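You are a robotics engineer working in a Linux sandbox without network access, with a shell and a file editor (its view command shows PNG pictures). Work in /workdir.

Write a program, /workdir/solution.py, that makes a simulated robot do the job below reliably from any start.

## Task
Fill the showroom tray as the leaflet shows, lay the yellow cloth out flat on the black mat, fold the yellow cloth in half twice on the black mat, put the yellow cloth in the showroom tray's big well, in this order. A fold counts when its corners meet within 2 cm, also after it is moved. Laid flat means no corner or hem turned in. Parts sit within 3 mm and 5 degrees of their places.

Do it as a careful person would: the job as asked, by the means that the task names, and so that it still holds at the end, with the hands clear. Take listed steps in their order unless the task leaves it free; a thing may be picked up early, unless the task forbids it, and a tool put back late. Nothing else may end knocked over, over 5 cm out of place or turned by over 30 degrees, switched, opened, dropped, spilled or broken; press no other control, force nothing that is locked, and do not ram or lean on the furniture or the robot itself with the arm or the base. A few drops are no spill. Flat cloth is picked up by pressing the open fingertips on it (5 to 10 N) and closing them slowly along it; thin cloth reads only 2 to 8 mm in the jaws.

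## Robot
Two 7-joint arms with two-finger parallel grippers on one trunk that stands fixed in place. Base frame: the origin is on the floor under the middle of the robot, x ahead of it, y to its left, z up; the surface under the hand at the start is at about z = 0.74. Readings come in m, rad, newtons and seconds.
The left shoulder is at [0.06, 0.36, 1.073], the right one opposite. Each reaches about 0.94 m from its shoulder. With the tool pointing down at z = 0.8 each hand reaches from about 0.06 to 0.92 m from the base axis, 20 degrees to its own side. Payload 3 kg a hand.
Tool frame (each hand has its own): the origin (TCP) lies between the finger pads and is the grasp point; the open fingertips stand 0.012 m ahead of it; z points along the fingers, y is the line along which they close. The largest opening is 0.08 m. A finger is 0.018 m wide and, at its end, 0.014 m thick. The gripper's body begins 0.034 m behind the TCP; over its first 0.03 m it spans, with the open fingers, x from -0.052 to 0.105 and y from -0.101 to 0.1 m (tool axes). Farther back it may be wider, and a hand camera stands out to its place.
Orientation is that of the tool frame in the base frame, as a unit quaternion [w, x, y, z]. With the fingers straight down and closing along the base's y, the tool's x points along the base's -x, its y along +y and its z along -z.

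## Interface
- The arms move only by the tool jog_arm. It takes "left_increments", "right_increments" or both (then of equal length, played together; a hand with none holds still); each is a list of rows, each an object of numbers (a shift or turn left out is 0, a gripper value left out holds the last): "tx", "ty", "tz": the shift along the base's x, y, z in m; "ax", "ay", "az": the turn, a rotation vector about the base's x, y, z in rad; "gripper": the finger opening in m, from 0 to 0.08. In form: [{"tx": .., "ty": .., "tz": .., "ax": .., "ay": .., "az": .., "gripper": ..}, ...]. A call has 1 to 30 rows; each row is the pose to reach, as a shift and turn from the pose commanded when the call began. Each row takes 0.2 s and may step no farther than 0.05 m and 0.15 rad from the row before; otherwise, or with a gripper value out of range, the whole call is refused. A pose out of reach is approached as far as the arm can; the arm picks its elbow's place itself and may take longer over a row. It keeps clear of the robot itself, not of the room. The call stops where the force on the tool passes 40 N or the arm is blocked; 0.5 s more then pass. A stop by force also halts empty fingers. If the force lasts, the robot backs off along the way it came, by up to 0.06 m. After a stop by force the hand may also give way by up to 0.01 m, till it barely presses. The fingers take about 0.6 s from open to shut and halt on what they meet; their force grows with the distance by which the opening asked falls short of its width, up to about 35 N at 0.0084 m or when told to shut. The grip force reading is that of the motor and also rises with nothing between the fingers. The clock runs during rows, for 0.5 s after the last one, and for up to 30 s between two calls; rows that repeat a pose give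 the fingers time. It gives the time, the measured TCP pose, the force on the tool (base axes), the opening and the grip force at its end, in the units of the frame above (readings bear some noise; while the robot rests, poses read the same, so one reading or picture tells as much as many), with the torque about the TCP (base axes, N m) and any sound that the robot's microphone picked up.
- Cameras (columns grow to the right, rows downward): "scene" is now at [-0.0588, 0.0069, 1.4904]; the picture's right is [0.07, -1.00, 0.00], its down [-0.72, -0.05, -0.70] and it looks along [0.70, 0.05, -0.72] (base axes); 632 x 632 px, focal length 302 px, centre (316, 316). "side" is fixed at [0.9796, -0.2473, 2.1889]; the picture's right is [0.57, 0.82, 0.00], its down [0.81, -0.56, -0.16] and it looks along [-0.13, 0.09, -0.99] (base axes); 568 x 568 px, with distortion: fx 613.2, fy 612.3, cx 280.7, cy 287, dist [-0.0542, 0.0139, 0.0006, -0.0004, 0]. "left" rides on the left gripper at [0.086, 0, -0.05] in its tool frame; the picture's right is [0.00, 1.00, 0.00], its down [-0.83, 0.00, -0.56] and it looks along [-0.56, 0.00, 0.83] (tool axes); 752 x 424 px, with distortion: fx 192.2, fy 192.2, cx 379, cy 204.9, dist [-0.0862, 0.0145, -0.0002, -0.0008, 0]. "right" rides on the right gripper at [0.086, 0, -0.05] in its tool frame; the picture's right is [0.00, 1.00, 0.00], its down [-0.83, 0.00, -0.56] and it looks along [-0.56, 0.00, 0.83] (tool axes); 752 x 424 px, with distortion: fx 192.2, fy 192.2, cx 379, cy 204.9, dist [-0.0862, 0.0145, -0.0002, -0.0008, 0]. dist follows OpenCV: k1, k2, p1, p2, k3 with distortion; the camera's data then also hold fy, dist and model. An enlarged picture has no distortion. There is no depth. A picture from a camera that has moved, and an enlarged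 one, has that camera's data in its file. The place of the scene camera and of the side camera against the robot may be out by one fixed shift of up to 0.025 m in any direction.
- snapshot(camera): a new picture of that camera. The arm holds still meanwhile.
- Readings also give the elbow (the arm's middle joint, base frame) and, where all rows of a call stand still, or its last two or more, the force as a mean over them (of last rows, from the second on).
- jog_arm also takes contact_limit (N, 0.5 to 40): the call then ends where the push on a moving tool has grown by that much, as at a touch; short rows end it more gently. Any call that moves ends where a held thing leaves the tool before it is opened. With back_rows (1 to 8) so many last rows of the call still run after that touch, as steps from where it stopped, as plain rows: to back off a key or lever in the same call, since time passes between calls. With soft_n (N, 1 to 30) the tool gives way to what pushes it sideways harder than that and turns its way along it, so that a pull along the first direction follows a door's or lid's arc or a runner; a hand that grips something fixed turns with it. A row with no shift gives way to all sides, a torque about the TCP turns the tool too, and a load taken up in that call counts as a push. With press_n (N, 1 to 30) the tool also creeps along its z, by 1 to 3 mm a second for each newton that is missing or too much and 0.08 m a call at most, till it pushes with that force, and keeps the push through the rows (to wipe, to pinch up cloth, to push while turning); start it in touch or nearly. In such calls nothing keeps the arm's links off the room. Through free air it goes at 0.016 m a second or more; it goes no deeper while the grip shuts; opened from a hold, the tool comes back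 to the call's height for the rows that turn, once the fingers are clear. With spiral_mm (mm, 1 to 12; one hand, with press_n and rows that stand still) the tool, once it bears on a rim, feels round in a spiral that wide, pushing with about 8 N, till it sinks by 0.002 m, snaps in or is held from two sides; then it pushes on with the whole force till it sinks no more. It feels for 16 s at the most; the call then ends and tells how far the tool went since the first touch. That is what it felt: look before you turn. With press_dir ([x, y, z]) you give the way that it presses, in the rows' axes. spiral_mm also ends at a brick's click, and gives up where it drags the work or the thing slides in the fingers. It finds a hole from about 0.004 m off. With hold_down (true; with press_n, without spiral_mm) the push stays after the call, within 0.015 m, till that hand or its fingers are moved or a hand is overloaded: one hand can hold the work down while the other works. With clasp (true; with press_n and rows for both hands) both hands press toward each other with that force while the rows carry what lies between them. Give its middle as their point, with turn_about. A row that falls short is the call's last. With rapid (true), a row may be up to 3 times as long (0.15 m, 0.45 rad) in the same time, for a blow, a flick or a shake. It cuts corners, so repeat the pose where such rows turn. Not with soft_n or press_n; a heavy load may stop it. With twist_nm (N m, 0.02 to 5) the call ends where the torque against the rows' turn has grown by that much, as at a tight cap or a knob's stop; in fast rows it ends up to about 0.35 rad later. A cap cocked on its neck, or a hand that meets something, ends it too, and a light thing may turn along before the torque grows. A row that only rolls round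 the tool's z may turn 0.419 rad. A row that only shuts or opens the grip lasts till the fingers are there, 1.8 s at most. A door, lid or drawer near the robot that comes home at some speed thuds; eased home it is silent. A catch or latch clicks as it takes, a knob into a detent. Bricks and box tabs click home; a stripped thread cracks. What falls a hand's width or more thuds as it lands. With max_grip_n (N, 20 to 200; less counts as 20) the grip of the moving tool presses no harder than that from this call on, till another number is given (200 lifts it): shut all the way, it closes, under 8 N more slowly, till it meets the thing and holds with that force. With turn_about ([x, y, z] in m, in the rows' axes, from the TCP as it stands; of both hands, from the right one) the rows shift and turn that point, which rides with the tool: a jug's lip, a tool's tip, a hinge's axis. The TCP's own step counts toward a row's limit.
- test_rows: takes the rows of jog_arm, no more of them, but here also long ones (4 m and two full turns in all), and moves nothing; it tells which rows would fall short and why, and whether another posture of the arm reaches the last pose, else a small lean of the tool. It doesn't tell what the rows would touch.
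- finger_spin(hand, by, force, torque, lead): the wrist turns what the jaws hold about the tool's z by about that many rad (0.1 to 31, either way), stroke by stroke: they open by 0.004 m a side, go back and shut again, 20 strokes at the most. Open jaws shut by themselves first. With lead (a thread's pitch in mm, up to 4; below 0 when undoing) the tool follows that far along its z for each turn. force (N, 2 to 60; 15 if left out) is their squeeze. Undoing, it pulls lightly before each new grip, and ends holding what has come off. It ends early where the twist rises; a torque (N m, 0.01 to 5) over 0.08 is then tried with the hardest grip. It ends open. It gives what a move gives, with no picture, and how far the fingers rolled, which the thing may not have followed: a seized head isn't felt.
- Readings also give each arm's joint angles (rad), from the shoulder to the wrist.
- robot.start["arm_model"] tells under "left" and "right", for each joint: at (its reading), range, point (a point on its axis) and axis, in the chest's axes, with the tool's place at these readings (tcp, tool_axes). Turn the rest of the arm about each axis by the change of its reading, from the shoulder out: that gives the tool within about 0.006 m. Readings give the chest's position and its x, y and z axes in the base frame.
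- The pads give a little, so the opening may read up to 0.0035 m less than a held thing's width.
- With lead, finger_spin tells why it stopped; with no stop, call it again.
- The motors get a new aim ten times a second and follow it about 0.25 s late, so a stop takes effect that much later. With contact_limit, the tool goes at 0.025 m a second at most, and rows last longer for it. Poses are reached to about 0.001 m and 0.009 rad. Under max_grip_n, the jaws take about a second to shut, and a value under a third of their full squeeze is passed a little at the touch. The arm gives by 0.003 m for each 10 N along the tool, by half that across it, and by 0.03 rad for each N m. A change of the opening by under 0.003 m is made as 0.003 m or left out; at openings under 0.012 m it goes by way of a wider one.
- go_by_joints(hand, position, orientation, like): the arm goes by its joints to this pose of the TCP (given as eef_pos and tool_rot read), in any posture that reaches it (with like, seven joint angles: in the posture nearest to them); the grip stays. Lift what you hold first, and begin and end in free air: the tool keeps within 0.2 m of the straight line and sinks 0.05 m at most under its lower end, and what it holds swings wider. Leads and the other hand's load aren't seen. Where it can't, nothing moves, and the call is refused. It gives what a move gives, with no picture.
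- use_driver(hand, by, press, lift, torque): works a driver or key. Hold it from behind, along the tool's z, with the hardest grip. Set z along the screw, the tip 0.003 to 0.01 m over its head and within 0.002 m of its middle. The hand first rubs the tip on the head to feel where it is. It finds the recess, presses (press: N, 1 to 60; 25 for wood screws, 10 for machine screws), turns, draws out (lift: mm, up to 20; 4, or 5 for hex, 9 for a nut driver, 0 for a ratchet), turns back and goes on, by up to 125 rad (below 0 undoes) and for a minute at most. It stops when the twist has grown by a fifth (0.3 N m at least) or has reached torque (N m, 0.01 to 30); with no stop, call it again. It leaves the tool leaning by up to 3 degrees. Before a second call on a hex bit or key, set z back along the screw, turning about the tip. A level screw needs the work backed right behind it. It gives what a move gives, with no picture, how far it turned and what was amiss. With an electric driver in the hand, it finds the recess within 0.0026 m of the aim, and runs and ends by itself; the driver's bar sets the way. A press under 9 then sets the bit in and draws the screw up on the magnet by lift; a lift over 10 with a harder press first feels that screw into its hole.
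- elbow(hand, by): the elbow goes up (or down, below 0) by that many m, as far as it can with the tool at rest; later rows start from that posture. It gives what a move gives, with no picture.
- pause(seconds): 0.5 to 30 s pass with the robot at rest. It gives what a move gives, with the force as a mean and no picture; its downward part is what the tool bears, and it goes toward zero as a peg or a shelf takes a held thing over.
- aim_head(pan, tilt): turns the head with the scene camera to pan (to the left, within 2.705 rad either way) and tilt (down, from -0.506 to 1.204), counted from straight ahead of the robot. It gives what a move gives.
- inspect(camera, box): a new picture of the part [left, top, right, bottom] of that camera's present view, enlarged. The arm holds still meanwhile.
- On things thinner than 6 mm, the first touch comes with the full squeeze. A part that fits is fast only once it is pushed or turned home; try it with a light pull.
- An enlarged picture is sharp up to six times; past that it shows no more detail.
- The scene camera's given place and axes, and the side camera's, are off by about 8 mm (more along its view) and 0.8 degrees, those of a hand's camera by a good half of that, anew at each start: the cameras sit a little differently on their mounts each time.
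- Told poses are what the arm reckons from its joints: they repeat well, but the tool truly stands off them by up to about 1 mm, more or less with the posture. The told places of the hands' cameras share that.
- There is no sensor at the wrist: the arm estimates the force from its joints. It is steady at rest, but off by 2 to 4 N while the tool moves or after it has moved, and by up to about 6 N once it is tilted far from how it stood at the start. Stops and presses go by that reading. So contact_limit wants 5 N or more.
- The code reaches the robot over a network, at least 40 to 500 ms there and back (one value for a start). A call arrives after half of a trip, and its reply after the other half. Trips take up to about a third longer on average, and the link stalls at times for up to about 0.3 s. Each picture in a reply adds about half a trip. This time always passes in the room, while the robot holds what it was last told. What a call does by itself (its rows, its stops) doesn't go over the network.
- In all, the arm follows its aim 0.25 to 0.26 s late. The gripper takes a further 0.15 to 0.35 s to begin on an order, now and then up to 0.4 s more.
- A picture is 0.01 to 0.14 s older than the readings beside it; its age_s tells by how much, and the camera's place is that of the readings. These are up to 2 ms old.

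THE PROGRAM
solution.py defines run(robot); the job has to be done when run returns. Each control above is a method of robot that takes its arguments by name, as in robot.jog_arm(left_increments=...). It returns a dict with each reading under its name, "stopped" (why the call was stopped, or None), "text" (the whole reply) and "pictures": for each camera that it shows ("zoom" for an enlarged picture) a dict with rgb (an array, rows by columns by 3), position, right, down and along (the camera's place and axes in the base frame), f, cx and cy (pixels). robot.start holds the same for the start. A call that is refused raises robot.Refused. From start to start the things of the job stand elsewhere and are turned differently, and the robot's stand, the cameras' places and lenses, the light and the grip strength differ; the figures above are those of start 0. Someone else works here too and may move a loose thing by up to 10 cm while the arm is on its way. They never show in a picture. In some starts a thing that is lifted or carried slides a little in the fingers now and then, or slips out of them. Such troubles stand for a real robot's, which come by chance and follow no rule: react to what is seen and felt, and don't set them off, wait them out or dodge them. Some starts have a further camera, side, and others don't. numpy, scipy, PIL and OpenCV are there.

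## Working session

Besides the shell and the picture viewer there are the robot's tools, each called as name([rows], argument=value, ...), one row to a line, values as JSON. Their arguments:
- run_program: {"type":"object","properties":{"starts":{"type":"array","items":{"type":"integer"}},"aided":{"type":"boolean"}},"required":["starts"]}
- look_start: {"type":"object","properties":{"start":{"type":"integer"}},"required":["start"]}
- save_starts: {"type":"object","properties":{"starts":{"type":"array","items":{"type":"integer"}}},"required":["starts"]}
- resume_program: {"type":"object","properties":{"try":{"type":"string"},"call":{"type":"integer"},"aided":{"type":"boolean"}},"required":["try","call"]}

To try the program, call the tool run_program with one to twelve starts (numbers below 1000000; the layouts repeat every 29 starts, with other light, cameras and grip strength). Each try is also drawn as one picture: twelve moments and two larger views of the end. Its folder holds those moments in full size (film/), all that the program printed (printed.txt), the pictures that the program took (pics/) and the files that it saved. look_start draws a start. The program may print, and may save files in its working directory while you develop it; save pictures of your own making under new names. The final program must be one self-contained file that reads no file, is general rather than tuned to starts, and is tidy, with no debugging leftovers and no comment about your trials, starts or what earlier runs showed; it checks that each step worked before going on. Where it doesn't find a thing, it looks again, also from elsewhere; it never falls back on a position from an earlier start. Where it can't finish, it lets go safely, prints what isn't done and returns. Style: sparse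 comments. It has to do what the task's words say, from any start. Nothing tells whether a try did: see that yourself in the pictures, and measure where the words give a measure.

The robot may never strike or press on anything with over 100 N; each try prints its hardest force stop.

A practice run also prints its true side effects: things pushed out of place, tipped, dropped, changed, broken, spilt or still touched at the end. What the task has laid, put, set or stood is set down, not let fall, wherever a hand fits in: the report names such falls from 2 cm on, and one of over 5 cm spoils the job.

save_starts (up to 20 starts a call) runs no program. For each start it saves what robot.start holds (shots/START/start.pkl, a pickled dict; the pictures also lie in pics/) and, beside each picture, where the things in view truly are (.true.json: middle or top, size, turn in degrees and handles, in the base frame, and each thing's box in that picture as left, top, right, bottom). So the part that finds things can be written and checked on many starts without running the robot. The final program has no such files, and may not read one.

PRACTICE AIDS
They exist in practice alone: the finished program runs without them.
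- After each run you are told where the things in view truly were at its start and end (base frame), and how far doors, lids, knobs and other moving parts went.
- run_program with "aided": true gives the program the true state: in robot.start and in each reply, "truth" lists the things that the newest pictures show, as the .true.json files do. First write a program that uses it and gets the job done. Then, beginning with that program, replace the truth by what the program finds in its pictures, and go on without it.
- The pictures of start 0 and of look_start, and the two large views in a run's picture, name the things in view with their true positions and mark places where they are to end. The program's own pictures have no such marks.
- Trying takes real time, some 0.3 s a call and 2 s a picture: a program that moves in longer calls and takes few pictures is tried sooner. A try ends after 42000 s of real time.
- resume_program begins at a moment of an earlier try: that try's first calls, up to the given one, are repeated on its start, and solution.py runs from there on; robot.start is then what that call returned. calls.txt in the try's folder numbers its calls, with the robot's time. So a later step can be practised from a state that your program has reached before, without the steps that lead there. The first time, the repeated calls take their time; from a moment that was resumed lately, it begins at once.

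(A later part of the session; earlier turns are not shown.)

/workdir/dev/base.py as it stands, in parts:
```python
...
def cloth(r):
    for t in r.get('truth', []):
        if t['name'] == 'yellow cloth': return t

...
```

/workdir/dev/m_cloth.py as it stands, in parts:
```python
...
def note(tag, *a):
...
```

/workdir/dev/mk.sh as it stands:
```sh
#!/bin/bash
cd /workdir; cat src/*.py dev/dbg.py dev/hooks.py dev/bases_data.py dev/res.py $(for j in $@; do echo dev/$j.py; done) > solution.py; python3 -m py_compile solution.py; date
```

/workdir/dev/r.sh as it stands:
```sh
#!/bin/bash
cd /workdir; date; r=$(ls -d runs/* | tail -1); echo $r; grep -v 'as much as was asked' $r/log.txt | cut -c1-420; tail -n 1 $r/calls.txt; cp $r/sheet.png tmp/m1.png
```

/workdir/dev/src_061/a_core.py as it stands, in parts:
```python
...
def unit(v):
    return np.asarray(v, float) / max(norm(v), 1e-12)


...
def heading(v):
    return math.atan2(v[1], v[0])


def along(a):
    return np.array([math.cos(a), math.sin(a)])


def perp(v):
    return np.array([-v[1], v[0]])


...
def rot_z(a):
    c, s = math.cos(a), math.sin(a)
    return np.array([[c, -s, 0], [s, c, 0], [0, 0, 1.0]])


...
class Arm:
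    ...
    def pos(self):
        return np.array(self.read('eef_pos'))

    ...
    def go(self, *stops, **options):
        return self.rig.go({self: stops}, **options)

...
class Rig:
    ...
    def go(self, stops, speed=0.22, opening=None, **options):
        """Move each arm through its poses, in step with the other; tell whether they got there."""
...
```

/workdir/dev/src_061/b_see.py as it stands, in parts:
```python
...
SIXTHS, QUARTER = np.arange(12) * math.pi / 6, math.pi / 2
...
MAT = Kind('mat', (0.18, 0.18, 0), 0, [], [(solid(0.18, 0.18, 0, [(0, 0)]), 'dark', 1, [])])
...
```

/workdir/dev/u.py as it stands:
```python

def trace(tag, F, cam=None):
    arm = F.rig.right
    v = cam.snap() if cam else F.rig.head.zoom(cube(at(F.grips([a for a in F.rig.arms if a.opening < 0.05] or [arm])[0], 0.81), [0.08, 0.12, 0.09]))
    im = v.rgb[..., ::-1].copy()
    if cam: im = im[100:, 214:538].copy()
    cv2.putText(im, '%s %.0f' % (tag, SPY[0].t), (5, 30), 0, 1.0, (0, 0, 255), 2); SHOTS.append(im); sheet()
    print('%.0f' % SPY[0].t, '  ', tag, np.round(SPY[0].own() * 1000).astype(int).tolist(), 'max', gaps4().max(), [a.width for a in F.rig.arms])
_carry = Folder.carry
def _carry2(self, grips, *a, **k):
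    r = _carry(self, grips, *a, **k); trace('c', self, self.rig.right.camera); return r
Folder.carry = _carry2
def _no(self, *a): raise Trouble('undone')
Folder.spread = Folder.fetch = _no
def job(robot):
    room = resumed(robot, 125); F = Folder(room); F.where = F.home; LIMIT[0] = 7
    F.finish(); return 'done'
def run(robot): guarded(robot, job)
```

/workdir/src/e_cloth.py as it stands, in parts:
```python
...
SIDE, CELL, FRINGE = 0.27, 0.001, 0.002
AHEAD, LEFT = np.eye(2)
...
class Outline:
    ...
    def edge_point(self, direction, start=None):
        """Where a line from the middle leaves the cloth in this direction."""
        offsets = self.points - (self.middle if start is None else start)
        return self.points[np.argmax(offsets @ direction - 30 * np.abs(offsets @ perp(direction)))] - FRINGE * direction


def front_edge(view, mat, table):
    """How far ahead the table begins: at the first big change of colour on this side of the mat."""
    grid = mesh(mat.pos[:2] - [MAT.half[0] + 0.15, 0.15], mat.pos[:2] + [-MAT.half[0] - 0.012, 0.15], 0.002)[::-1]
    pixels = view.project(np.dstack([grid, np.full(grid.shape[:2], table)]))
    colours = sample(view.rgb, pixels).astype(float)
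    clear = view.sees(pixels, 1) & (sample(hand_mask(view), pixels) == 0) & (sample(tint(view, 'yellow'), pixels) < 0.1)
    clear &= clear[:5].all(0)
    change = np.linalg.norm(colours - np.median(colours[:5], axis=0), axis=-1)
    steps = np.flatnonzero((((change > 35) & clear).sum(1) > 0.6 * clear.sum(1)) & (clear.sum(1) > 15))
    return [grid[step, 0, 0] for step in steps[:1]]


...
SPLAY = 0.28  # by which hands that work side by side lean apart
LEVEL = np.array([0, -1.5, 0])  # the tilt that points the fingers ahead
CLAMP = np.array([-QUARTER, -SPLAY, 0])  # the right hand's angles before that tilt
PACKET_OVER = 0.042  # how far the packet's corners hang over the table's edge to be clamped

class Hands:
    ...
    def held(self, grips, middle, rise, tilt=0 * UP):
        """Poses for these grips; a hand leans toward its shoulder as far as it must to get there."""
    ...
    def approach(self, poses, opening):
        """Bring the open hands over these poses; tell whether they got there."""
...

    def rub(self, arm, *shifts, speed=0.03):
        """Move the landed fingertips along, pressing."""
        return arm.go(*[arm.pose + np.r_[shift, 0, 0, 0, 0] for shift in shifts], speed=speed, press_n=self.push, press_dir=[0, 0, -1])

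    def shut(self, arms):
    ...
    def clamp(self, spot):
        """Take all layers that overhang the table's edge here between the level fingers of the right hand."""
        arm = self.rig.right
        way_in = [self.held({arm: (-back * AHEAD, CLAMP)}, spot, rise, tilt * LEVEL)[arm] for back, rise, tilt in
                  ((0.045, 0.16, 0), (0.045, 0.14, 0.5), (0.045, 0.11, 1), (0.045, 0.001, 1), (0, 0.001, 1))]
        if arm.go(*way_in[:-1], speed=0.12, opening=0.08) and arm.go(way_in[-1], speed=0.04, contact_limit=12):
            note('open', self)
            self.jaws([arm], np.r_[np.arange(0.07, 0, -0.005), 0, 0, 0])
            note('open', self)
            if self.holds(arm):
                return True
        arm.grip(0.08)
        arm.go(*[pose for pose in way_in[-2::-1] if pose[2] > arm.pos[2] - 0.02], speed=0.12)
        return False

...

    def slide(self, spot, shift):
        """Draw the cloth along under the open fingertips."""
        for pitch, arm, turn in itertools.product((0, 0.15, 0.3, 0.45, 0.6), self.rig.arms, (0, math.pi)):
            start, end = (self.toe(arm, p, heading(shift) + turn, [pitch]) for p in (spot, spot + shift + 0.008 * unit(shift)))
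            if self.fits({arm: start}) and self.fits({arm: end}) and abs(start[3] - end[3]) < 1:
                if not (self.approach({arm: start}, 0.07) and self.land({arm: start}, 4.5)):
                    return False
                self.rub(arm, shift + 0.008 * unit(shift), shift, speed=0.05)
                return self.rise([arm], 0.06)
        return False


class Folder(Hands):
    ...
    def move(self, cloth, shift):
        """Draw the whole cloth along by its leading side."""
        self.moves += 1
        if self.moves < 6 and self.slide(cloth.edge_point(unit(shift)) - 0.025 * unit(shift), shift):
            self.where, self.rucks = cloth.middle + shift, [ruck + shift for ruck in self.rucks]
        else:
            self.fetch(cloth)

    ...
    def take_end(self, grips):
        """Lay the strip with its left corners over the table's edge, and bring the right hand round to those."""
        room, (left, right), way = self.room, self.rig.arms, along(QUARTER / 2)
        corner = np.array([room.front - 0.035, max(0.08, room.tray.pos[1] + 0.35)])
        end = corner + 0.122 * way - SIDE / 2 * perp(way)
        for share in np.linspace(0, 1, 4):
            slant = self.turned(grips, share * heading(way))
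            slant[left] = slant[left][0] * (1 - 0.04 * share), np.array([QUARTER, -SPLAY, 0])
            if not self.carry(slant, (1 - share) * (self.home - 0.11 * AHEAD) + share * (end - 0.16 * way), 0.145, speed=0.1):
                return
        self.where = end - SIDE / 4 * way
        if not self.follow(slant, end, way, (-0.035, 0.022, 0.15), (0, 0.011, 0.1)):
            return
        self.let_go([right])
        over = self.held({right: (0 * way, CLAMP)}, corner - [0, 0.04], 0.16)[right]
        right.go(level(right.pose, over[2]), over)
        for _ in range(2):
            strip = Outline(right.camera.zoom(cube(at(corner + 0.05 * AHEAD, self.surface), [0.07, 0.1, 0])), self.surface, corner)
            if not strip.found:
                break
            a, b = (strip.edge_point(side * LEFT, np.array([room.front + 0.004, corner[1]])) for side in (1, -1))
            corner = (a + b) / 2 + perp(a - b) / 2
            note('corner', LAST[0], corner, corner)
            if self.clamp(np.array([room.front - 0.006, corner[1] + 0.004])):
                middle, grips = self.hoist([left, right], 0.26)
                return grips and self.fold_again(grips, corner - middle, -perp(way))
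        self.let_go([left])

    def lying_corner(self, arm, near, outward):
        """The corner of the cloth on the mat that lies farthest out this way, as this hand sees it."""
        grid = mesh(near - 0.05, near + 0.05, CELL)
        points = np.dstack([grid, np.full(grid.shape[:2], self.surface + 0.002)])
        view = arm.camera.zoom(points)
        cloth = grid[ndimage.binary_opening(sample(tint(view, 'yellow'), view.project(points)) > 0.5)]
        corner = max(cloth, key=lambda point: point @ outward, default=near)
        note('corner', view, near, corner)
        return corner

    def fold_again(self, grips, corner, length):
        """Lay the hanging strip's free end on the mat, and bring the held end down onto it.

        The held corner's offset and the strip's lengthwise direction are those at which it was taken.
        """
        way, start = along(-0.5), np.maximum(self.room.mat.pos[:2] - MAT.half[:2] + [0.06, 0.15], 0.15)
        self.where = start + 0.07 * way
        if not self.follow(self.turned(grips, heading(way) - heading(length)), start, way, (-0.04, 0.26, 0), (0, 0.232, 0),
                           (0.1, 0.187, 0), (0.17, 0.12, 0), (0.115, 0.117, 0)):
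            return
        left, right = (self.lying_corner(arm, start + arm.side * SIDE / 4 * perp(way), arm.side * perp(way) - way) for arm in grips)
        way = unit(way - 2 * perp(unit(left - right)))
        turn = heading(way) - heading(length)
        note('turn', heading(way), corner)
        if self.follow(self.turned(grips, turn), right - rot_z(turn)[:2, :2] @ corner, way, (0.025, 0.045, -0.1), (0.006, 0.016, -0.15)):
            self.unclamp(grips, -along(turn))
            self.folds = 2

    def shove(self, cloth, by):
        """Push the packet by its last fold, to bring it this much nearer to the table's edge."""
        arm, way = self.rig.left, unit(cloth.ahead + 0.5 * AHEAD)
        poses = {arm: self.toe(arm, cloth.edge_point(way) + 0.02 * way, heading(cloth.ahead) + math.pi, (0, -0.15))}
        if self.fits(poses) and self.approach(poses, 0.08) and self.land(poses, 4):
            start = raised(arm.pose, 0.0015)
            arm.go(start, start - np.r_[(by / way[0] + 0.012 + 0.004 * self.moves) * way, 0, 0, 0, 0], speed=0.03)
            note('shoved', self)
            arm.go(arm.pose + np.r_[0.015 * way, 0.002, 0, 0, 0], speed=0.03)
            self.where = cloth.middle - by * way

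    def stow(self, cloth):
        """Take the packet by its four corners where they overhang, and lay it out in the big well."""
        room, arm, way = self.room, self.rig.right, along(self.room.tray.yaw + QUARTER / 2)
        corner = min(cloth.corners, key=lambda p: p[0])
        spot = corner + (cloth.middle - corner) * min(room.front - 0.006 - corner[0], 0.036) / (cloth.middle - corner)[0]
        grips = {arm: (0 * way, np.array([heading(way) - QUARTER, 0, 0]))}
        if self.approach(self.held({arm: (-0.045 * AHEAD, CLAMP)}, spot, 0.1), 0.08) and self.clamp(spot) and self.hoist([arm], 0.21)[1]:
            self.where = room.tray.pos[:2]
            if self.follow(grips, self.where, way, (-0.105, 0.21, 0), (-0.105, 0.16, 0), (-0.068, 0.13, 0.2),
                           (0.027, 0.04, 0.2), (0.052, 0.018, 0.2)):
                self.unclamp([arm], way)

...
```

```bash
cd /workdir && python3 - <<'EOF'
from dev.ed import *
p='src/e_cloth.py'
sub(p,
("""        way_in = [self.held({arm: (-back * AHEAD, CLAMP)}, spot, rise, tilt * LEVEL)[arm] for back, rise, tilt in
                  ((0.045, 0.16, 0), (0.045, 0.14, 0.5), (0.045, 0.11, 1), (0.045, 0.001, 1), (0, 0.001, 1))]
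""","""        way_in = [self.held({arm: (-np.array(short), CLAMP)}, spot, rise, tilt * LEVEL)[arm] for *short, rise, tilt in WAY_IN]
"""),
("PACKET_OVER = 0.042","""WAY_IN = (0.035, 0.07, 0.16, 0), (0.045, 0.07, 0.14, 0.5), (0.045, 0.06, 0.11, 1), (0.045, 0.015, 0.001, 1), (0, 0, 0.001, 1)
PACKET_OVER = 0.042"""),
("corner - [0, 0.04], 0.16)","corner - [0, 0.065], 0.16)"),
("room.front - 0.035, max","room.front - 0.032, max"),
("self.held({arm: (-0.045 * AHEAD, CLAMP)}, spot, 0.1)","self.held({arm: (0 * way, CLAMP)}, spot - WAY_IN[0][:2], 0.1)"),
("""    def rub(self, arm, *shifts, speed=0.03):
        \"\"\"Move the landed fingertips along, pressing.\"\"\"
        return arm.go(*[arm.pose + np.r_[shift, 0, 0, 0, 0] for shift in shifts], speed=speed, press_n=self.push, press_dir=[0, 0, -1])
""","""    def rub(self, arm, *shifts):
        \"\"\"Move the landed fingertips slowly along, pressing.\"\"\"
        return arm.go(*[arm.pose + np.r_[shift, 0, 0, 0, 0] for shift in shifts], speed=0.025, press_n=self.push, press_dir=[0, 0, -1])
"""),
("def slide(self, spot, shift):","def slide(self, spot, opening, shift):"),
("self.approach({arm: start}, 0.07)","self.approach({arm: start}, opening)"),
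("shift, speed=0.05)\n                return self.rise","shift)\n                return self.rise"),
("self.slide(cloth.edge_point(unit(shift)) - 0.025 * unit(shift), shift)","self.slide(*cloth.foothold(unit(shift)), shift)"),
("""

def front_edge(""","""
    def foothold(self, direction):
        \"\"\"A spot far out in this direction, and an opening, at which both fingertips stand well on the cloth.\"\"\"
        rim = self.points.astype(np.float32)
        for opening, ahead in itertools.product((0.07, 0.04, 0.01), np.arange(0.2, -0.01, -0.005)):
            spot, aside = self.middle + ahead * direction, (opening / 2 + 0.007) * perp(direction)
            if all(cv2.pointPolygonTest(rim, tuple(map(float, tip)), True) > 0.02 for tip in (spot - aside, spot + aside)):
                break
        return spot, opening


def front_edge("""))
sub('dev/u.py',("Folder.spread = Folder.fetch = _no","Folder.spread = Folder.fetch = Folder.move = _no"))
EOF
dev/mk.sh m_cloth u
```

```text
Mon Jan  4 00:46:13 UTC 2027
```

resume_program(try="048_start125", call=450, aided=true)

```text
start 125: the program ran to its end; ended at 1112 s after 127 calls; force stops 0; side effects: none; picture: runs/078_start125/film.png
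truly, at the start (base frame, m): small cleaner bottle middle [0.73, -0.048, 0.78], turned -48.0 degrees; round watch charger middle [0.648, -0.053, 0.746], turned 93.0 degrees; green watch head middle [0.708, -0.19, 0.745], turned -86.0 degrees; green strap pack middle [0.847, -0.052, 0.772], turned -18.0 degrees; round watch charger middle [0.608, -0.191, 0.746], turned 22.0 degrees; purple watch head middle [0.811, -0.186, 0.745], turned 3.0 degrees; purple strap pack middle [0.695, 0.028, 0.772], turned -106.0 degrees; round watch charger middle [0.636, -0.11, 0.746], turned 170.0 degrees; orange watch head middle [0.758, -0.118, 0.745], turned -154.0 degrees; orange strap pack middle [0.759, -0.207, 0.772], turned -94.0 degrees; round watch charger middle [0.572, -0.1, 0.746], turned 0.0 degrees; red watch head middle [0.854, -0.114, 0.745], turned 129.0 degrees; red strap pack middle [0.594, 0.017, 0.772], turned -64.0 degrees; yellow cloth middle [0.724, 0.243, 0.76], its own corners [[0.724, 0.34, 0.743], [0.71, 0.249, 0.743], [0.711, 0.106, 0.743], [0.654, 0.266, 0.744]], 28% lying open; black mat top [0.73, 0.24, 0.742], turned -90.0 degrees; showroom tray's big well top [0.638, -0.335, 0.748], turned -90.0 degrees
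truly, at the end (base frame, m): small cleaner bottle middle [0.848, -0.475, 0.788], turned -48.0 degrees; round watch charger middle [0.848, -0.425, 0.754], turned 3.0 degrees; green watch head middle [0.77, -0.282, 0.753], turned -90.0 degrees; green strap pack middle [0.574, -0.469, 0.78], turned -90.0 degrees; round watch charger middle [0.848, -0.275, 0.754], turned 22.0 degrees; purple watch head middle [0.77, -0.345, 0.753], turned -90.0 degrees; purple strap pack middle [0.618, -0.47, 0.78], turned -90.0 degrees; round watch charger middle [0.848, -0.375, 0.754], turned -85.0 degrees; orange watch head middle [0.77, -0.406, 0.753], turned -90.0 degrees; orange strap pack middle [0.662, -0.471, 0.78], turned -90.0 degrees; round watch charger middle [0.849, -0.324, 0.754], turned 30.0 degrees; red watch head middle [0.77, -0.467, 0.753], turned -91.0 degrees; red strap pack middle [0.706, -0.471, 0.78], turned -90.0 degrees; yellow cloth middle [0.659, -0.345, 0.756], its own corners [[0.695, -0.259, 0.749], [0.706, -0.273, 0.75], [0.707, -0.278, 0.756], [0.701, -0.269, 0.749]], 24% lying open; black mat top [0.73, 0.24, 0.742], turned -90.0 degrees; showroom tray's big well top [0.638, -0.335, 0.748], turned -90.0 degrees
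Trouble('undone')
```

```bash
cd /workdir && dev/r.sh
```

```text
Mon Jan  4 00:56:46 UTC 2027
runs/078_start125
883 LOOK f0 105% at [700 209] sides [272 275 271 269] diag [387 382] dent -0 bulge 7 | open 0.98 gaps [271 274 268 272 386 381] top 0.748
883  > fold_once
    pinched 0.002 0.002 | 8:8.4/0.1,5.6/0.7 8:8.2/0.1,8.0/0.7
907    c [[705, 347, 765], [705, 76, 762], [693, 72, 762], [696, 343, 763]] max 275 [0.002, 0.002]
909    c [[541, 345, 765], [540, 73, 763], [533, 70, 769], [536, 340, 767]] max 275 [0.002, 0.002]
913    c [[542, 346, 742], [542, 72, 743], [541, 68, 744], [540, 343, 743]] max 278 [0.002, 0.002]
915    c [[579, 345, 743], [579, 72, 743], [579, 68, 744], [578, 342, 744]] max 277 [0.002, 0.002]
921    c [[594, 348, 770], [598, 77, 763], [593, 73, 764], [588, 345, 771]] max 275 [0.002, 0.002]
923    c [[541, 261, 771], [612, 0, 762], [610, -5, 763], [532, 255, 772]] max 275 [0.002, 0.002]
925    c [[488, 162, 773], [628, -71, 761], [628, -75, 762], [480, 153, 771]] max 275 [0.002, 0.002]
928    c [[441, 53, 771], [642, -130, 762], [643, -134, 763], [440, 48, 771]] max 275 [0.002, 0.002]
931    c [[482, 65, 702], [656, -116, 740], [649, -129, 752], [483, 60, 704]] max 261 [0.002, 0.002]
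933    c [[482, 91, 726], [668, -108, 741], [672, -111, 742], [483, 85, 727]] max 278 [0.002, 0.002]
    corner [476.  83.] expected [476.  83.] [[482, 91, 726], [668, -108, 741], [672, -111, 742], [483, 85, 727]]
950    open [[482, 91, 726], [668, -108, 741], [672, -111, 742], [483, 85, 727]] max 278 [0.002, 0.08]
956    open [[478, 90, 744], [668, -108, 741], [672, -111, 742], [479, 84, 744]] max 279 [0.002, 0.0022]
958    c [[488, 90, 794], [665, -103, 741], [668, -107, 742], [489, 84, 794]] max 272 [0.002, 0.0022]
961    c [[545, 90, 880], [647, -62, 741], [649, -66, 742], [547, 85, 879]] max 233 [0.002, 0.0022]
964    c [[602, 91, 1028], [601, 93, 766], [614, 77, 763], [602, 85, 1025]] max 266 [0.002, 0.0022]
964  > fold_again [-0.061 -0.04 ] [ 0.707 -0.707]
967    c [[552, 188, 1028], [553, 191, 765], [569, 180, 763], [554, 183, 1025]] max 266 [0.002, 0.0022]
969    c [[586, 170, 1000], [582, 170, 744], [593, 164, 743], [588, 165, 997]] max 257 [0.002, 0.0022]
972    c [[675, 122, 955], [600, 157, 745], [607, 151, 743], [677, 117, 952]] max 226 [0.002, 0.0022]
974    c [[735, 86, 888], [605, 155, 746], [607, 151, 743], [737, 82, 885]] max 205 [0.002, 0.0022]
976    c [[687, 115, 885], [605, 155, 746], [607, 151, 743], [689, 110, 882]] max 167 [0.002, 0.0022]
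    corner [681. 266.] expected [643. 270.] [[688, 115, 885], [605, 155, 746], [607, 151, 743], [689, 110, 882]]
    corner [604. 157.] expected [578. 151.] [[688, 115, 885], [605, 155, 746], [607, 151, 743], [689, 110, 882]]
976   turn -0.5770874929943639 [-0.0613 -0.0396]
980    c [[648, 159, 813], [605, 155, 746], [607, 151, 743], [649, 153, 810]] max 82 [0.002, 0.0022]
981    c [[630, 169, 784], [605, 155, 746], [606, 150, 743], [631, 164, 782]] max 51 [0.002, 0.0022]
986    open [[601, 172, 744], [605, 155, 744], [607, 150, 743], [607, 162, 746]] max 23 [0.03, 0.0302]
999 LOOK f2 28% at [696 170] sides [153 142 131 125] diag [193 196] dent 4 bulge 13 | open 0.26 gaps [17  5 12 12 23  8] top 0.769 [[601, 172, 744], [605, 155, 744], [607, 150, 743], [607, 162, 746]]
999  > shove
1017    shoved [[479, 233, 738], [482, 216, 738], [485, 211, 735], [484, 223, 741]] max 23 [0.0798, 0.0302]
1027 LOOK f2 27% at [574 228] sides [148 140 126 131] diag [189 196] dent 4 bulge 13 | open 0.26 gaps [17  7 13 12 23  8] top 0.767 [[479, 233, 739], [482, 216, 739], [485, 211, 735], [485, 223, 741]]
1027  > shove
1040    shoved [[475, 242, 725], [477, 225, 726], [481, 220, 722], [478, 232, 730]] max 23 [0.0798, 0.0302]
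1051 LOOK f2 27% at [565 233] sides [147 141 127 127] diag [186 196] dent 4 bulge 13 | open 0.25 gaps [18  8 15 13 24  8] top 0.764 [[474, 242, 725], [477, 224, 726], [481, 219, 722], [478, 231, 730]]
1051  > stow
1068    open [[474, 242, 725], [477, 224, 726], [481, 219, 722], [478, 231, 730]] max 24 [0.0798, 0.0795]
1074    open [[470, 241, 745], [474, 225, 744], [476, 220, 744], [475, 231, 746]] max 22 [0.0798, 0.0032]
1076    c [[480, 241, 794], [484, 224, 794], [486, 219, 793], [485, 231, 795]] max 23 [0.0798, 0.0032]
1079    c [[540, 241, 887], [543, 225, 882], [544, 220, 881], [545, 231, 883]] max 22 [0.0798, 0.0032]
1082    c [[603, 242, 984], [601, 225, 980], [601, 220, 978], [604, 231, 978]] max 23 [0.0798, 0.0032]
1092    c [[557, -401, 982], [567, -416, 983], [568, -421, 982], [565, -408, 979]] max 23 [0.0798, 0.0032]
1094    c [[556, -400, 932], [567, -415, 933], [568, -420, 932], [564, -408, 929]] max 23 [0.0798, 0.0032]
1096    c [[587, -370, 902], [597, -384, 904], [600, -388, 903], [594, -378, 898]] max 22 [0.0798, 0.0032]
1099    c [[654, -304, 811], [664, -318, 813], [668, -322, 813], [661, -311, 808]] max 23 [0.0798, 0.0032]
1101    c [[672, -285, 791], [683, -300, 793], [686, -304, 792], [680, -293, 787]] max 24 [0.0798, 0.0032]
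1106    open [[695, -259, 749], [706, -273, 750], [707, -278, 756], [701, -269, 749]] max 24 [0.0798, 0.0302]
1112 LOOK f2 26% at [ 662 -346] sides [138 150 131 112] diag [175 198] dent 4 bulge 11 | open 0.24 gaps [18  8 13 12 24  6] top 0.786 [[695, -259, 749], [706, -273, 750], [707, -278, 756], [701, -269, 749]]
Traceback (most recent call last):
  File "solution.py", line 2366, in guarded
    end = job(robot)
  File "solution.py", line 2466, in job
    F.finish(); return 'done'
    ~~~~~~~~^^
  File "solution.py", line 2238, in finish
    self.fetch(cloth)
    ~~~~~~~~~~^^^^^^^
  File "solution.py", line 2462, in _no
    def _no(self, *a): raise Trouble('undone')
                       ^^^^^^^^^^^^^^^^^^^^^^^
<run_path>.Trouble: undone
577 1111.9 s inspect
```

View /workdir/tmp/m1.png

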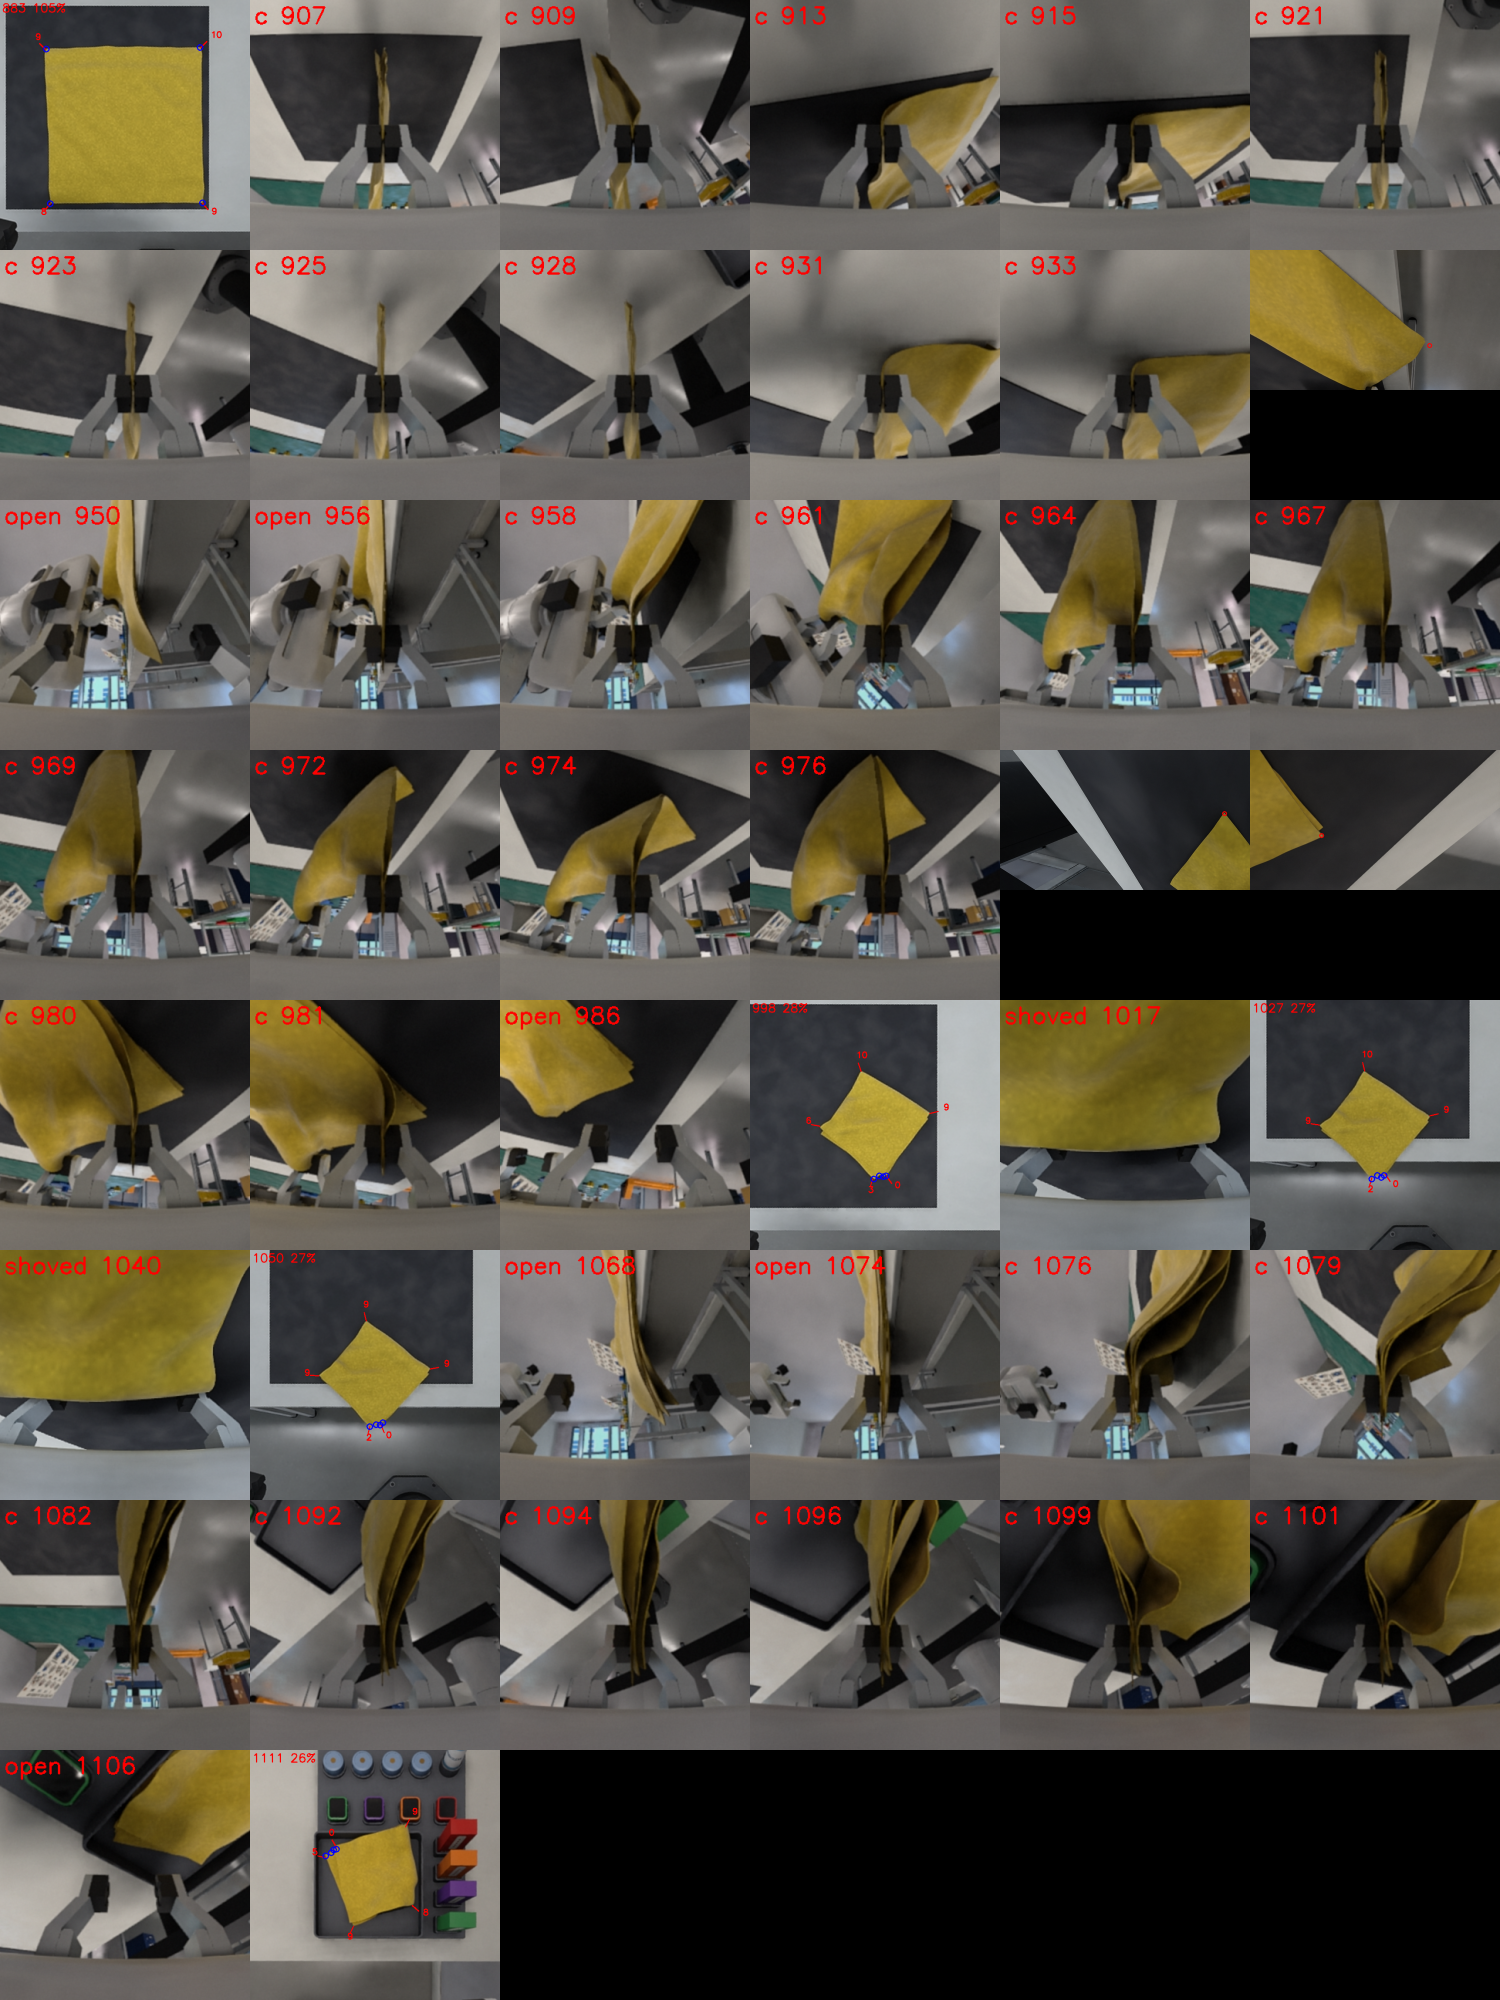

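```bash
cd /workdir && python3 - <<'EOF'
from dev.ed import *
p='src/e_cloth.py'
sub(p,
("""        corner = max(cloth, key=lambda point: point @ outward, default=near)
""","""        out = cloth @ outward
        corner = cloth[out > out.max() - 0.006].mean(0) + 0.004 * outward if len(cloth) else near
"""),
("start + arm.side * SIDE / 4 * perp(way), arm.side * perp(way) - way)","start + 0.025 * way + arm.side * SIDE / 4 * perp(way), unit(arm.side * perp(way) - way))"),
("along(-0.5), np.maximum(self.room.mat.pos[:2] - MAT.half[:2] + [0.06, 0.15], 0.15)","along(-0.33), np.maximum(self.room.mat.pos[:2] - MAT.half[:2] + [0.035, 0.14], 0.14)"),
("corner = (a + b) / 2 + perp(a - b) / 2","corner = (a + b) / 2 + perp(a - b) / 2 + 0.004 * LEFT"),
("corner[1] + 0.004])):","corner[1]])):"),
("right - rot_z(turn)[:2, :2] @ corner,","right - rot_z(turn)[:2, :2] @ (corner + 0.006 * LEFT),"),
("unit(cloth.ahead + 0.5 * AHEAD)","unit(cloth.ahead + AHEAD)"),
("+ 0.012 + 0.004 * self.moves","+ 0.018"),
("""        corner = min(cloth.corners, key=lambda p: p[0])
        spot = corner + (cloth.middle - corner) * min(room.front - 0.006 - corner[0], 0.036) / (cloth.middle - corner)[0]
        grips = {arm: (0 * way, np.array([heading(way) - QUARTER, 0, 0]))}
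""","""        spot = np.array([min(room.front - 0.006, cloth.points[:, 0].min() + 0.036), cloth.middle[1]])
        spot[1] = np.mean([cloth.edge_point(side * LEFT, spot)[1] for side in (1, -1)])
        grips = {arm: (0 * way, np.array([heading(way) - QUARTER, max(heading(cloth.middle - spot) - SPLAY, -0.2), 0]))}
        note('stow', spot, grips[arm][1])
"""),
("(0.052, 0.018, 0.2)","(0.055, 0.02, 0.2)"))
sub('dev/u.py',("r = _carry(self, grips, *a, **k); trace(","r = _carry(self, grips, *a, **k); SPY[0].t > 930 and a[1] < 0.135 and trace("))
EOF
cp src/e_cloth.py dev/e_cloth_079.txt; dev/mk.sh m_cloth u
```

```text
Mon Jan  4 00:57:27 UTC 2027
```

resume_program(try="048_start125", call=450, aided=true)

```text
start 125: the program ran to its end; ended at 1093 s after 100 calls; force stops 0; side effects: none; picture: runs/079_start125/film.png
truly, at the start (base frame, m): small cleaner bottle middle [0.73, -0.048, 0.78], turned -48.0 degrees; round watch charger middle [0.648, -0.053, 0.746], turned 93.0 degrees; green watch head middle [0.708, -0.19, 0.745], turned -86.0 degrees; green strap pack middle [0.847, -0.052, 0.772], turned -18.0 degrees; round watch charger middle [0.608, -0.191, 0.746], turned 22.0 degrees; purple watch head middle [0.811, -0.186, 0.745], turned 3.0 degrees; purple strap pack middle [0.695, 0.028, 0.772], turned -106.0 degrees; round watch charger middle [0.636, -0.11, 0.746], turned 170.0 degrees; orange watch head middle [0.758, -0.118, 0.745], turned -154.0 degrees; orange strap pack middle [0.759, -0.207, 0.772], turned -94.0 degrees; round watch charger middle [0.572, -0.1, 0.746], turned 0.0 degrees; red watch head middle [0.854, -0.114, 0.745], turned 129.0 degrees; red strap pack middle [0.594, 0.017, 0.772], turned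 -64.0 degrees; yellow cloth middle [0.724, 0.243, 0.76], its own corners [[0.724, 0.34, 0.743], [0.71, 0.249, 0.743], [0.711, 0.106, 0.743], [0.654, 0.266, 0.744]], 28% lying open; black mat top [0.73, 0.24, 0.742], turned -90.0 degrees; showroom tray's big well top [0.638, -0.335, 0.748], turned -90.0 degrees
truly, at the end (base frame, m): small cleaner bottle middle [0.848, -0.475, 0.788], turned -48.0 degrees; round watch charger middle [0.848, -0.425, 0.754], turned 3.0 degrees; green watch head middle [0.77, -0.282, 0.753], turned -90.0 degrees; green strap pack middle [0.574, -0.469, 0.78], turned -90.0 degrees; round watch charger middle [0.848, -0.275, 0.754], turned 22.0 degrees; purple watch head middle [0.77, -0.345, 0.753], turned -90.0 degrees; purple strap pack middle [0.618, -0.47, 0.78], turned -90.0 degrees; round watch charger middle [0.848, -0.375, 0.754], turned -85.0 degrees; orange watch head middle [0.77, -0.406, 0.753], turned -90.0 degrees; orange strap pack middle [0.662, -0.471, 0.78], turned -90.0 degrees; round watch charger middle [0.849, -0.324, 0.754], turned 30.0 degrees; red watch head middle [0.77, -0.467, 0.753], turned -91.0 degrees; red strap pack middle [0.706, -0.471, 0.78], turned -90.0 degrees; yellow cloth middle [0.646, -0.337, 0.754], its own corners [[0.711, -0.273, 0.749], [0.706, -0.275, 0.75], [0.706, -0.28, 0.753], [0.715, -0.282, 0.749]], 26% lying open; black mat top [0.73, 0.24, 0.742], turned -90.0 degrees; showroom tray's big well top [0.638, -0.335, 0.748], turned -90.0 degrees
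done
```

```bash
cd /workdir && dev/r.sh
```

```text
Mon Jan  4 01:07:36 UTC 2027
runs/079_start125
883 LOOK f0 105% at [700 209] sides [272 275 271 269] diag [387 382] dent -0 bulge 7 | open 0.98 gaps [271 274 268 272 386 381] top 0.748
883  > fold_once
    pinched 0.002 0.0022 | 8:8.6/0.1,7.8/0.6
931    c [[482, 92, 726], [667, -109, 741], [670, -112, 743], [483, 86, 727]] max 278 [0.002, 0.0022]
    corner [476.  87.] expected [476.  87.] [[482, 92, 726], [666, -109, 741], [670, -112, 743], [483, 86, 727]]
948    open [[482, 92, 725], [666, -109, 741], [670, -112, 743], [483, 86, 727]] max 278 [0.002, 0.0798]
958    open [[479, 92, 744], [666, -109, 741], [670, -112, 743], [479, 86, 745]] max 279 [0.002, 0.0022]
960    c [[489, 92, 793], [663, -104, 741], [666, -107, 743], [489, 86, 793]] max 271 [0.002, 0.0022]
963    c [[545, 93, 880], [646, -65, 741], [648, -69, 743], [546, 87, 879]] max 236 [0.002, 0.0022]
966  > fold_again [-0.061 -0.035] [ 0.707 -0.707]
975    c [[727, 100, 887], [591, 147, 753], [592, 141, 743], [730, 96, 884]] max 202 [0.002, 0.0022]
977    c [[676, 120, 885], [591, 147, 753], [592, 141, 743], [679, 115, 882]] max 166 [0.002, 0.0022]
    corner [645. 267.] expected [631. 256.] [[676, 120, 885], [591, 147, 753], [592, 141, 743], [679, 115, 882]]
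    corner [586. 147.] expected [587. 128.] [[676, 120, 885], [591, 147, 753], [592, 141, 743], [679, 115, 882]]
977   turn -0.41120182064850275 [-0.0613 -0.0354]
980    c [[633, 146, 811], [591, 147, 753], [592, 141, 743], [635, 141, 809]] max 80 [0.002, 0.0022]
982    c [[613, 154, 783], [590, 146, 751], [592, 141, 743], [615, 149, 780]] max 47 [0.002, 0.0022]
987    open [[583, 143, 746], [589, 145, 744], [592, 141, 743], [591, 136, 746]] max 11 [0.03, 0.0302]
1000 LOOK f2 28% at [676 171] sides [145 141 127 140] diag [192 199] dent 1 bulge 8 | open 0.26 gaps [ 7  5  6 11 10  9] top 0.776 [[583, 143, 746], [589, 145, 744], [592, 141, 743], [591, 136, 746]]
1000  > shove
1018    shoved [[476, 163, 734], [482, 165, 734], [487, 161, 731], [483, 156, 738]] max 12 [0.0795, 0.0302]
1034 LOOK f2 28% at [567 192] sides [143 141 123 137] diag [188 196] dent 0 bulge 10 | open 0.26 gaps [ 6  6  8 11 10 10] top 0.773 [[476, 163, 734], [482, 165, 734], [486, 161, 732], [483, 156, 738]]
1034  > stow
1034   stow [0.5025 0.1782] [-0.7854 -0.0667  0.    ]
1050    open [[476, 163, 734], [482, 165, 734], [486, 161, 732], [483, 156, 738]] max 11 [0.0795, 0.08]
1057    open [[475, 163, 745], [481, 165, 744], [485, 161, 743], [483, 155, 745]] max 11 [0.0795, 0.003]
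1059    c [[486, 163, 794], [492, 165, 793], [495, 161, 792], [493, 156, 794]] max 10 [0.0795, 0.003]
1062    c [[545, 162, 880], [547, 165, 878], [549, 161, 874], [549, 156, 876]] max 9 [0.0795, 0.003]
1077    c [[600, -385, 897], [599, -385, 897], [602, -390, 894], [606, -392, 894]] max 10 [0.0795, 0.003]
1080    c [[667, -317, 807], [666, -317, 807], [670, -322, 804], [674, -324, 804]] max 11 [0.0795, 0.003]
1082    c [[687, -299, 787], [686, -299, 787], [690, -304, 784], [693, -306, 784]] max 10 [0.0795, 0.0032]
1087    open [[711, -273, 749], [706, -275, 750], [706, -280, 753], [715, -282, 749]] max 11 [0.0795, 0.0302]
1093 LOOK f2 26% at [ 645 -338] sides [133 142 138 119] diag [176 199] dent 3 bulge 11 | open 0.26 gaps [ 5  6 10 10  9 11] top 0.776 [[711, -273, 749], [706, -275, 750], [706, -280, 753], [715, -282, 749]]
550 1093.3 s inspect
```

View /workdir/tmp/m1.png

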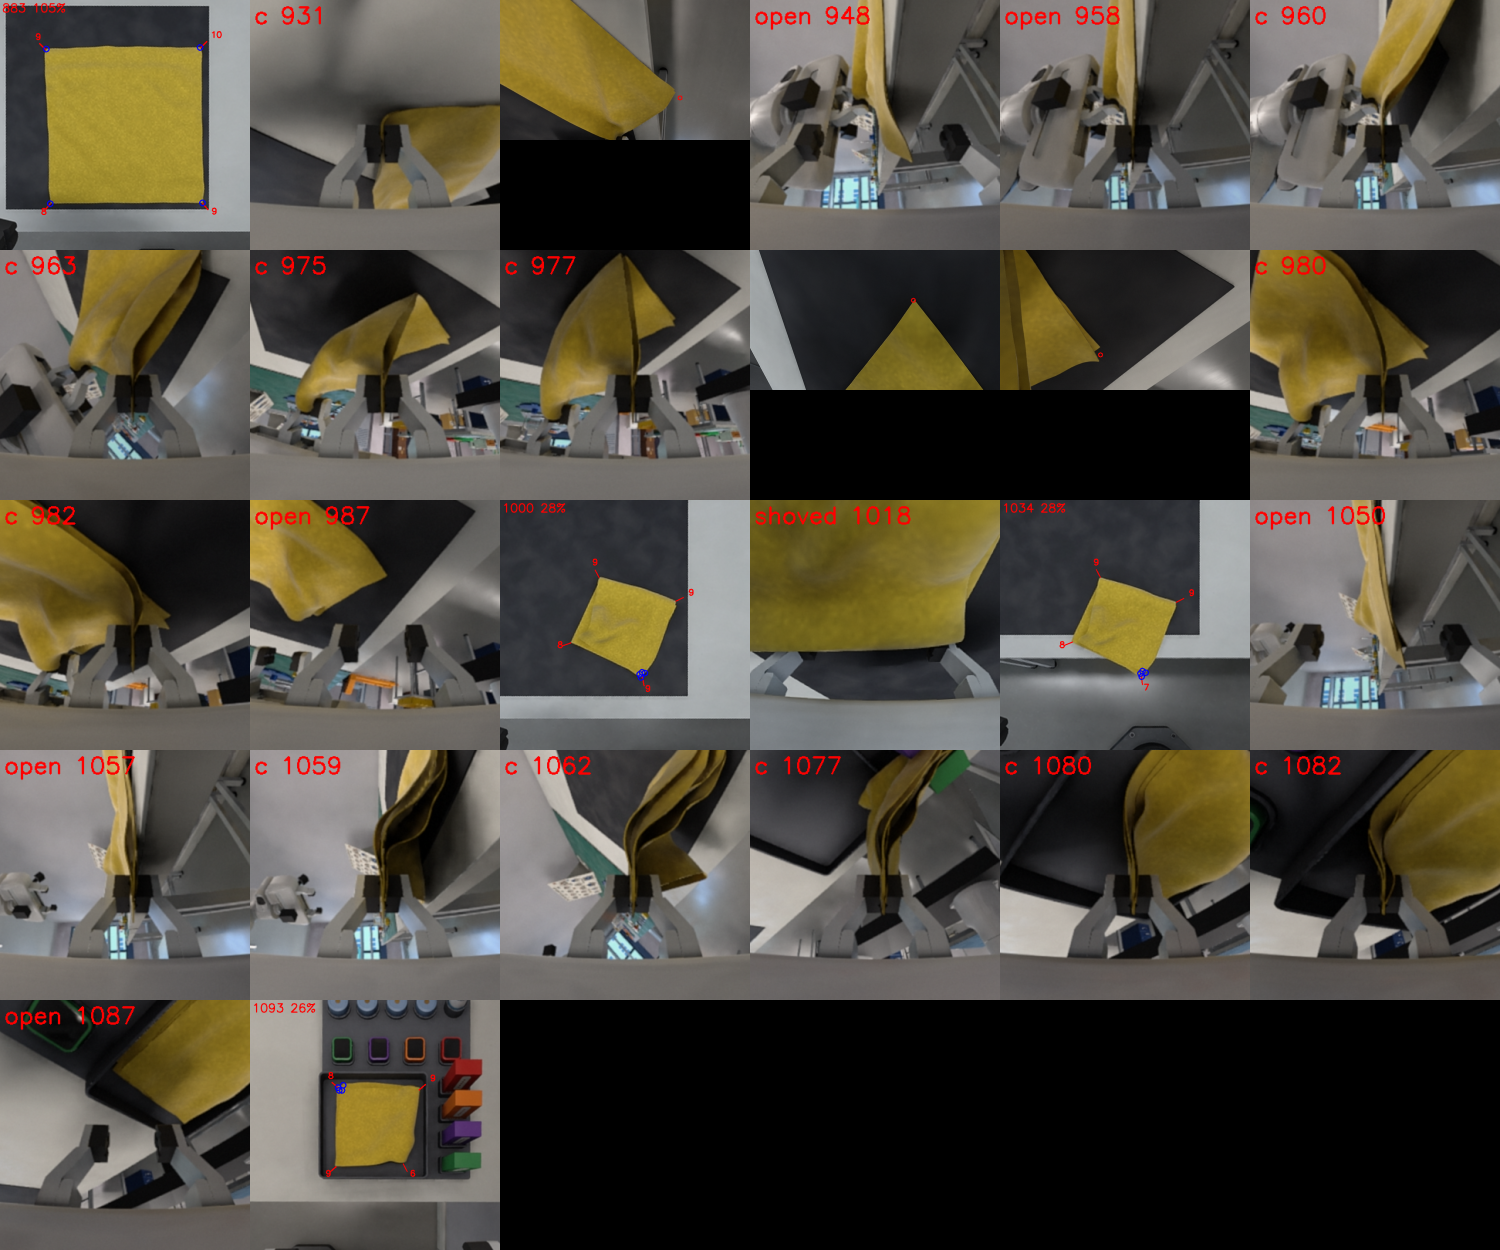

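```bash
cd /workdir && python3 - <<'EOF'
from dev.ed import *
sub('src/e_cloth.py',("""(-0.105, 0.21, 0), (-0.105, 0.16, 0), (-0.068, 0.13, 0.2),
                           (0.027, 0.04, 0.2), (0.055, 0.02, 0.2)""","""(-0.11, 0.21, 0), (-0.11, 0.18, 0), (-0.07, 0.148, 0.1),
                           (0.027, 0.045, 0.2), (0.052, 0.02, 0.2)"""),("(corner + 0.006 * LEFT)","(corner + 0.003 * LEFT)"))
EOF
rm -rf dev/src_080; cp -r src dev/src_080; dev/mk.sh m_cloth k2; cat dev/b.sh; nproc
```

```text
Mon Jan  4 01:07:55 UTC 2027
#!/bin/bash
# cloth part of the logs of the last batch
cd /workdir; date; n=${1:-$(ls runs | tail -1 | cut -c1-3)}
for r in runs/${n}_*; do echo "=== $r $(grep -c MOVE $r/log.txt) moves"; if grep -q 'TRAY FILLED' $r/log.txt; then sed -n '/TRAY FILLED/,$p' $r/log.txt; else tail -n 12 $r/log.txt; fi | grep -v 'as much as was asked\|^  File\|^    \|Traceback\| > spread' | cut -c1-170; done
2
```

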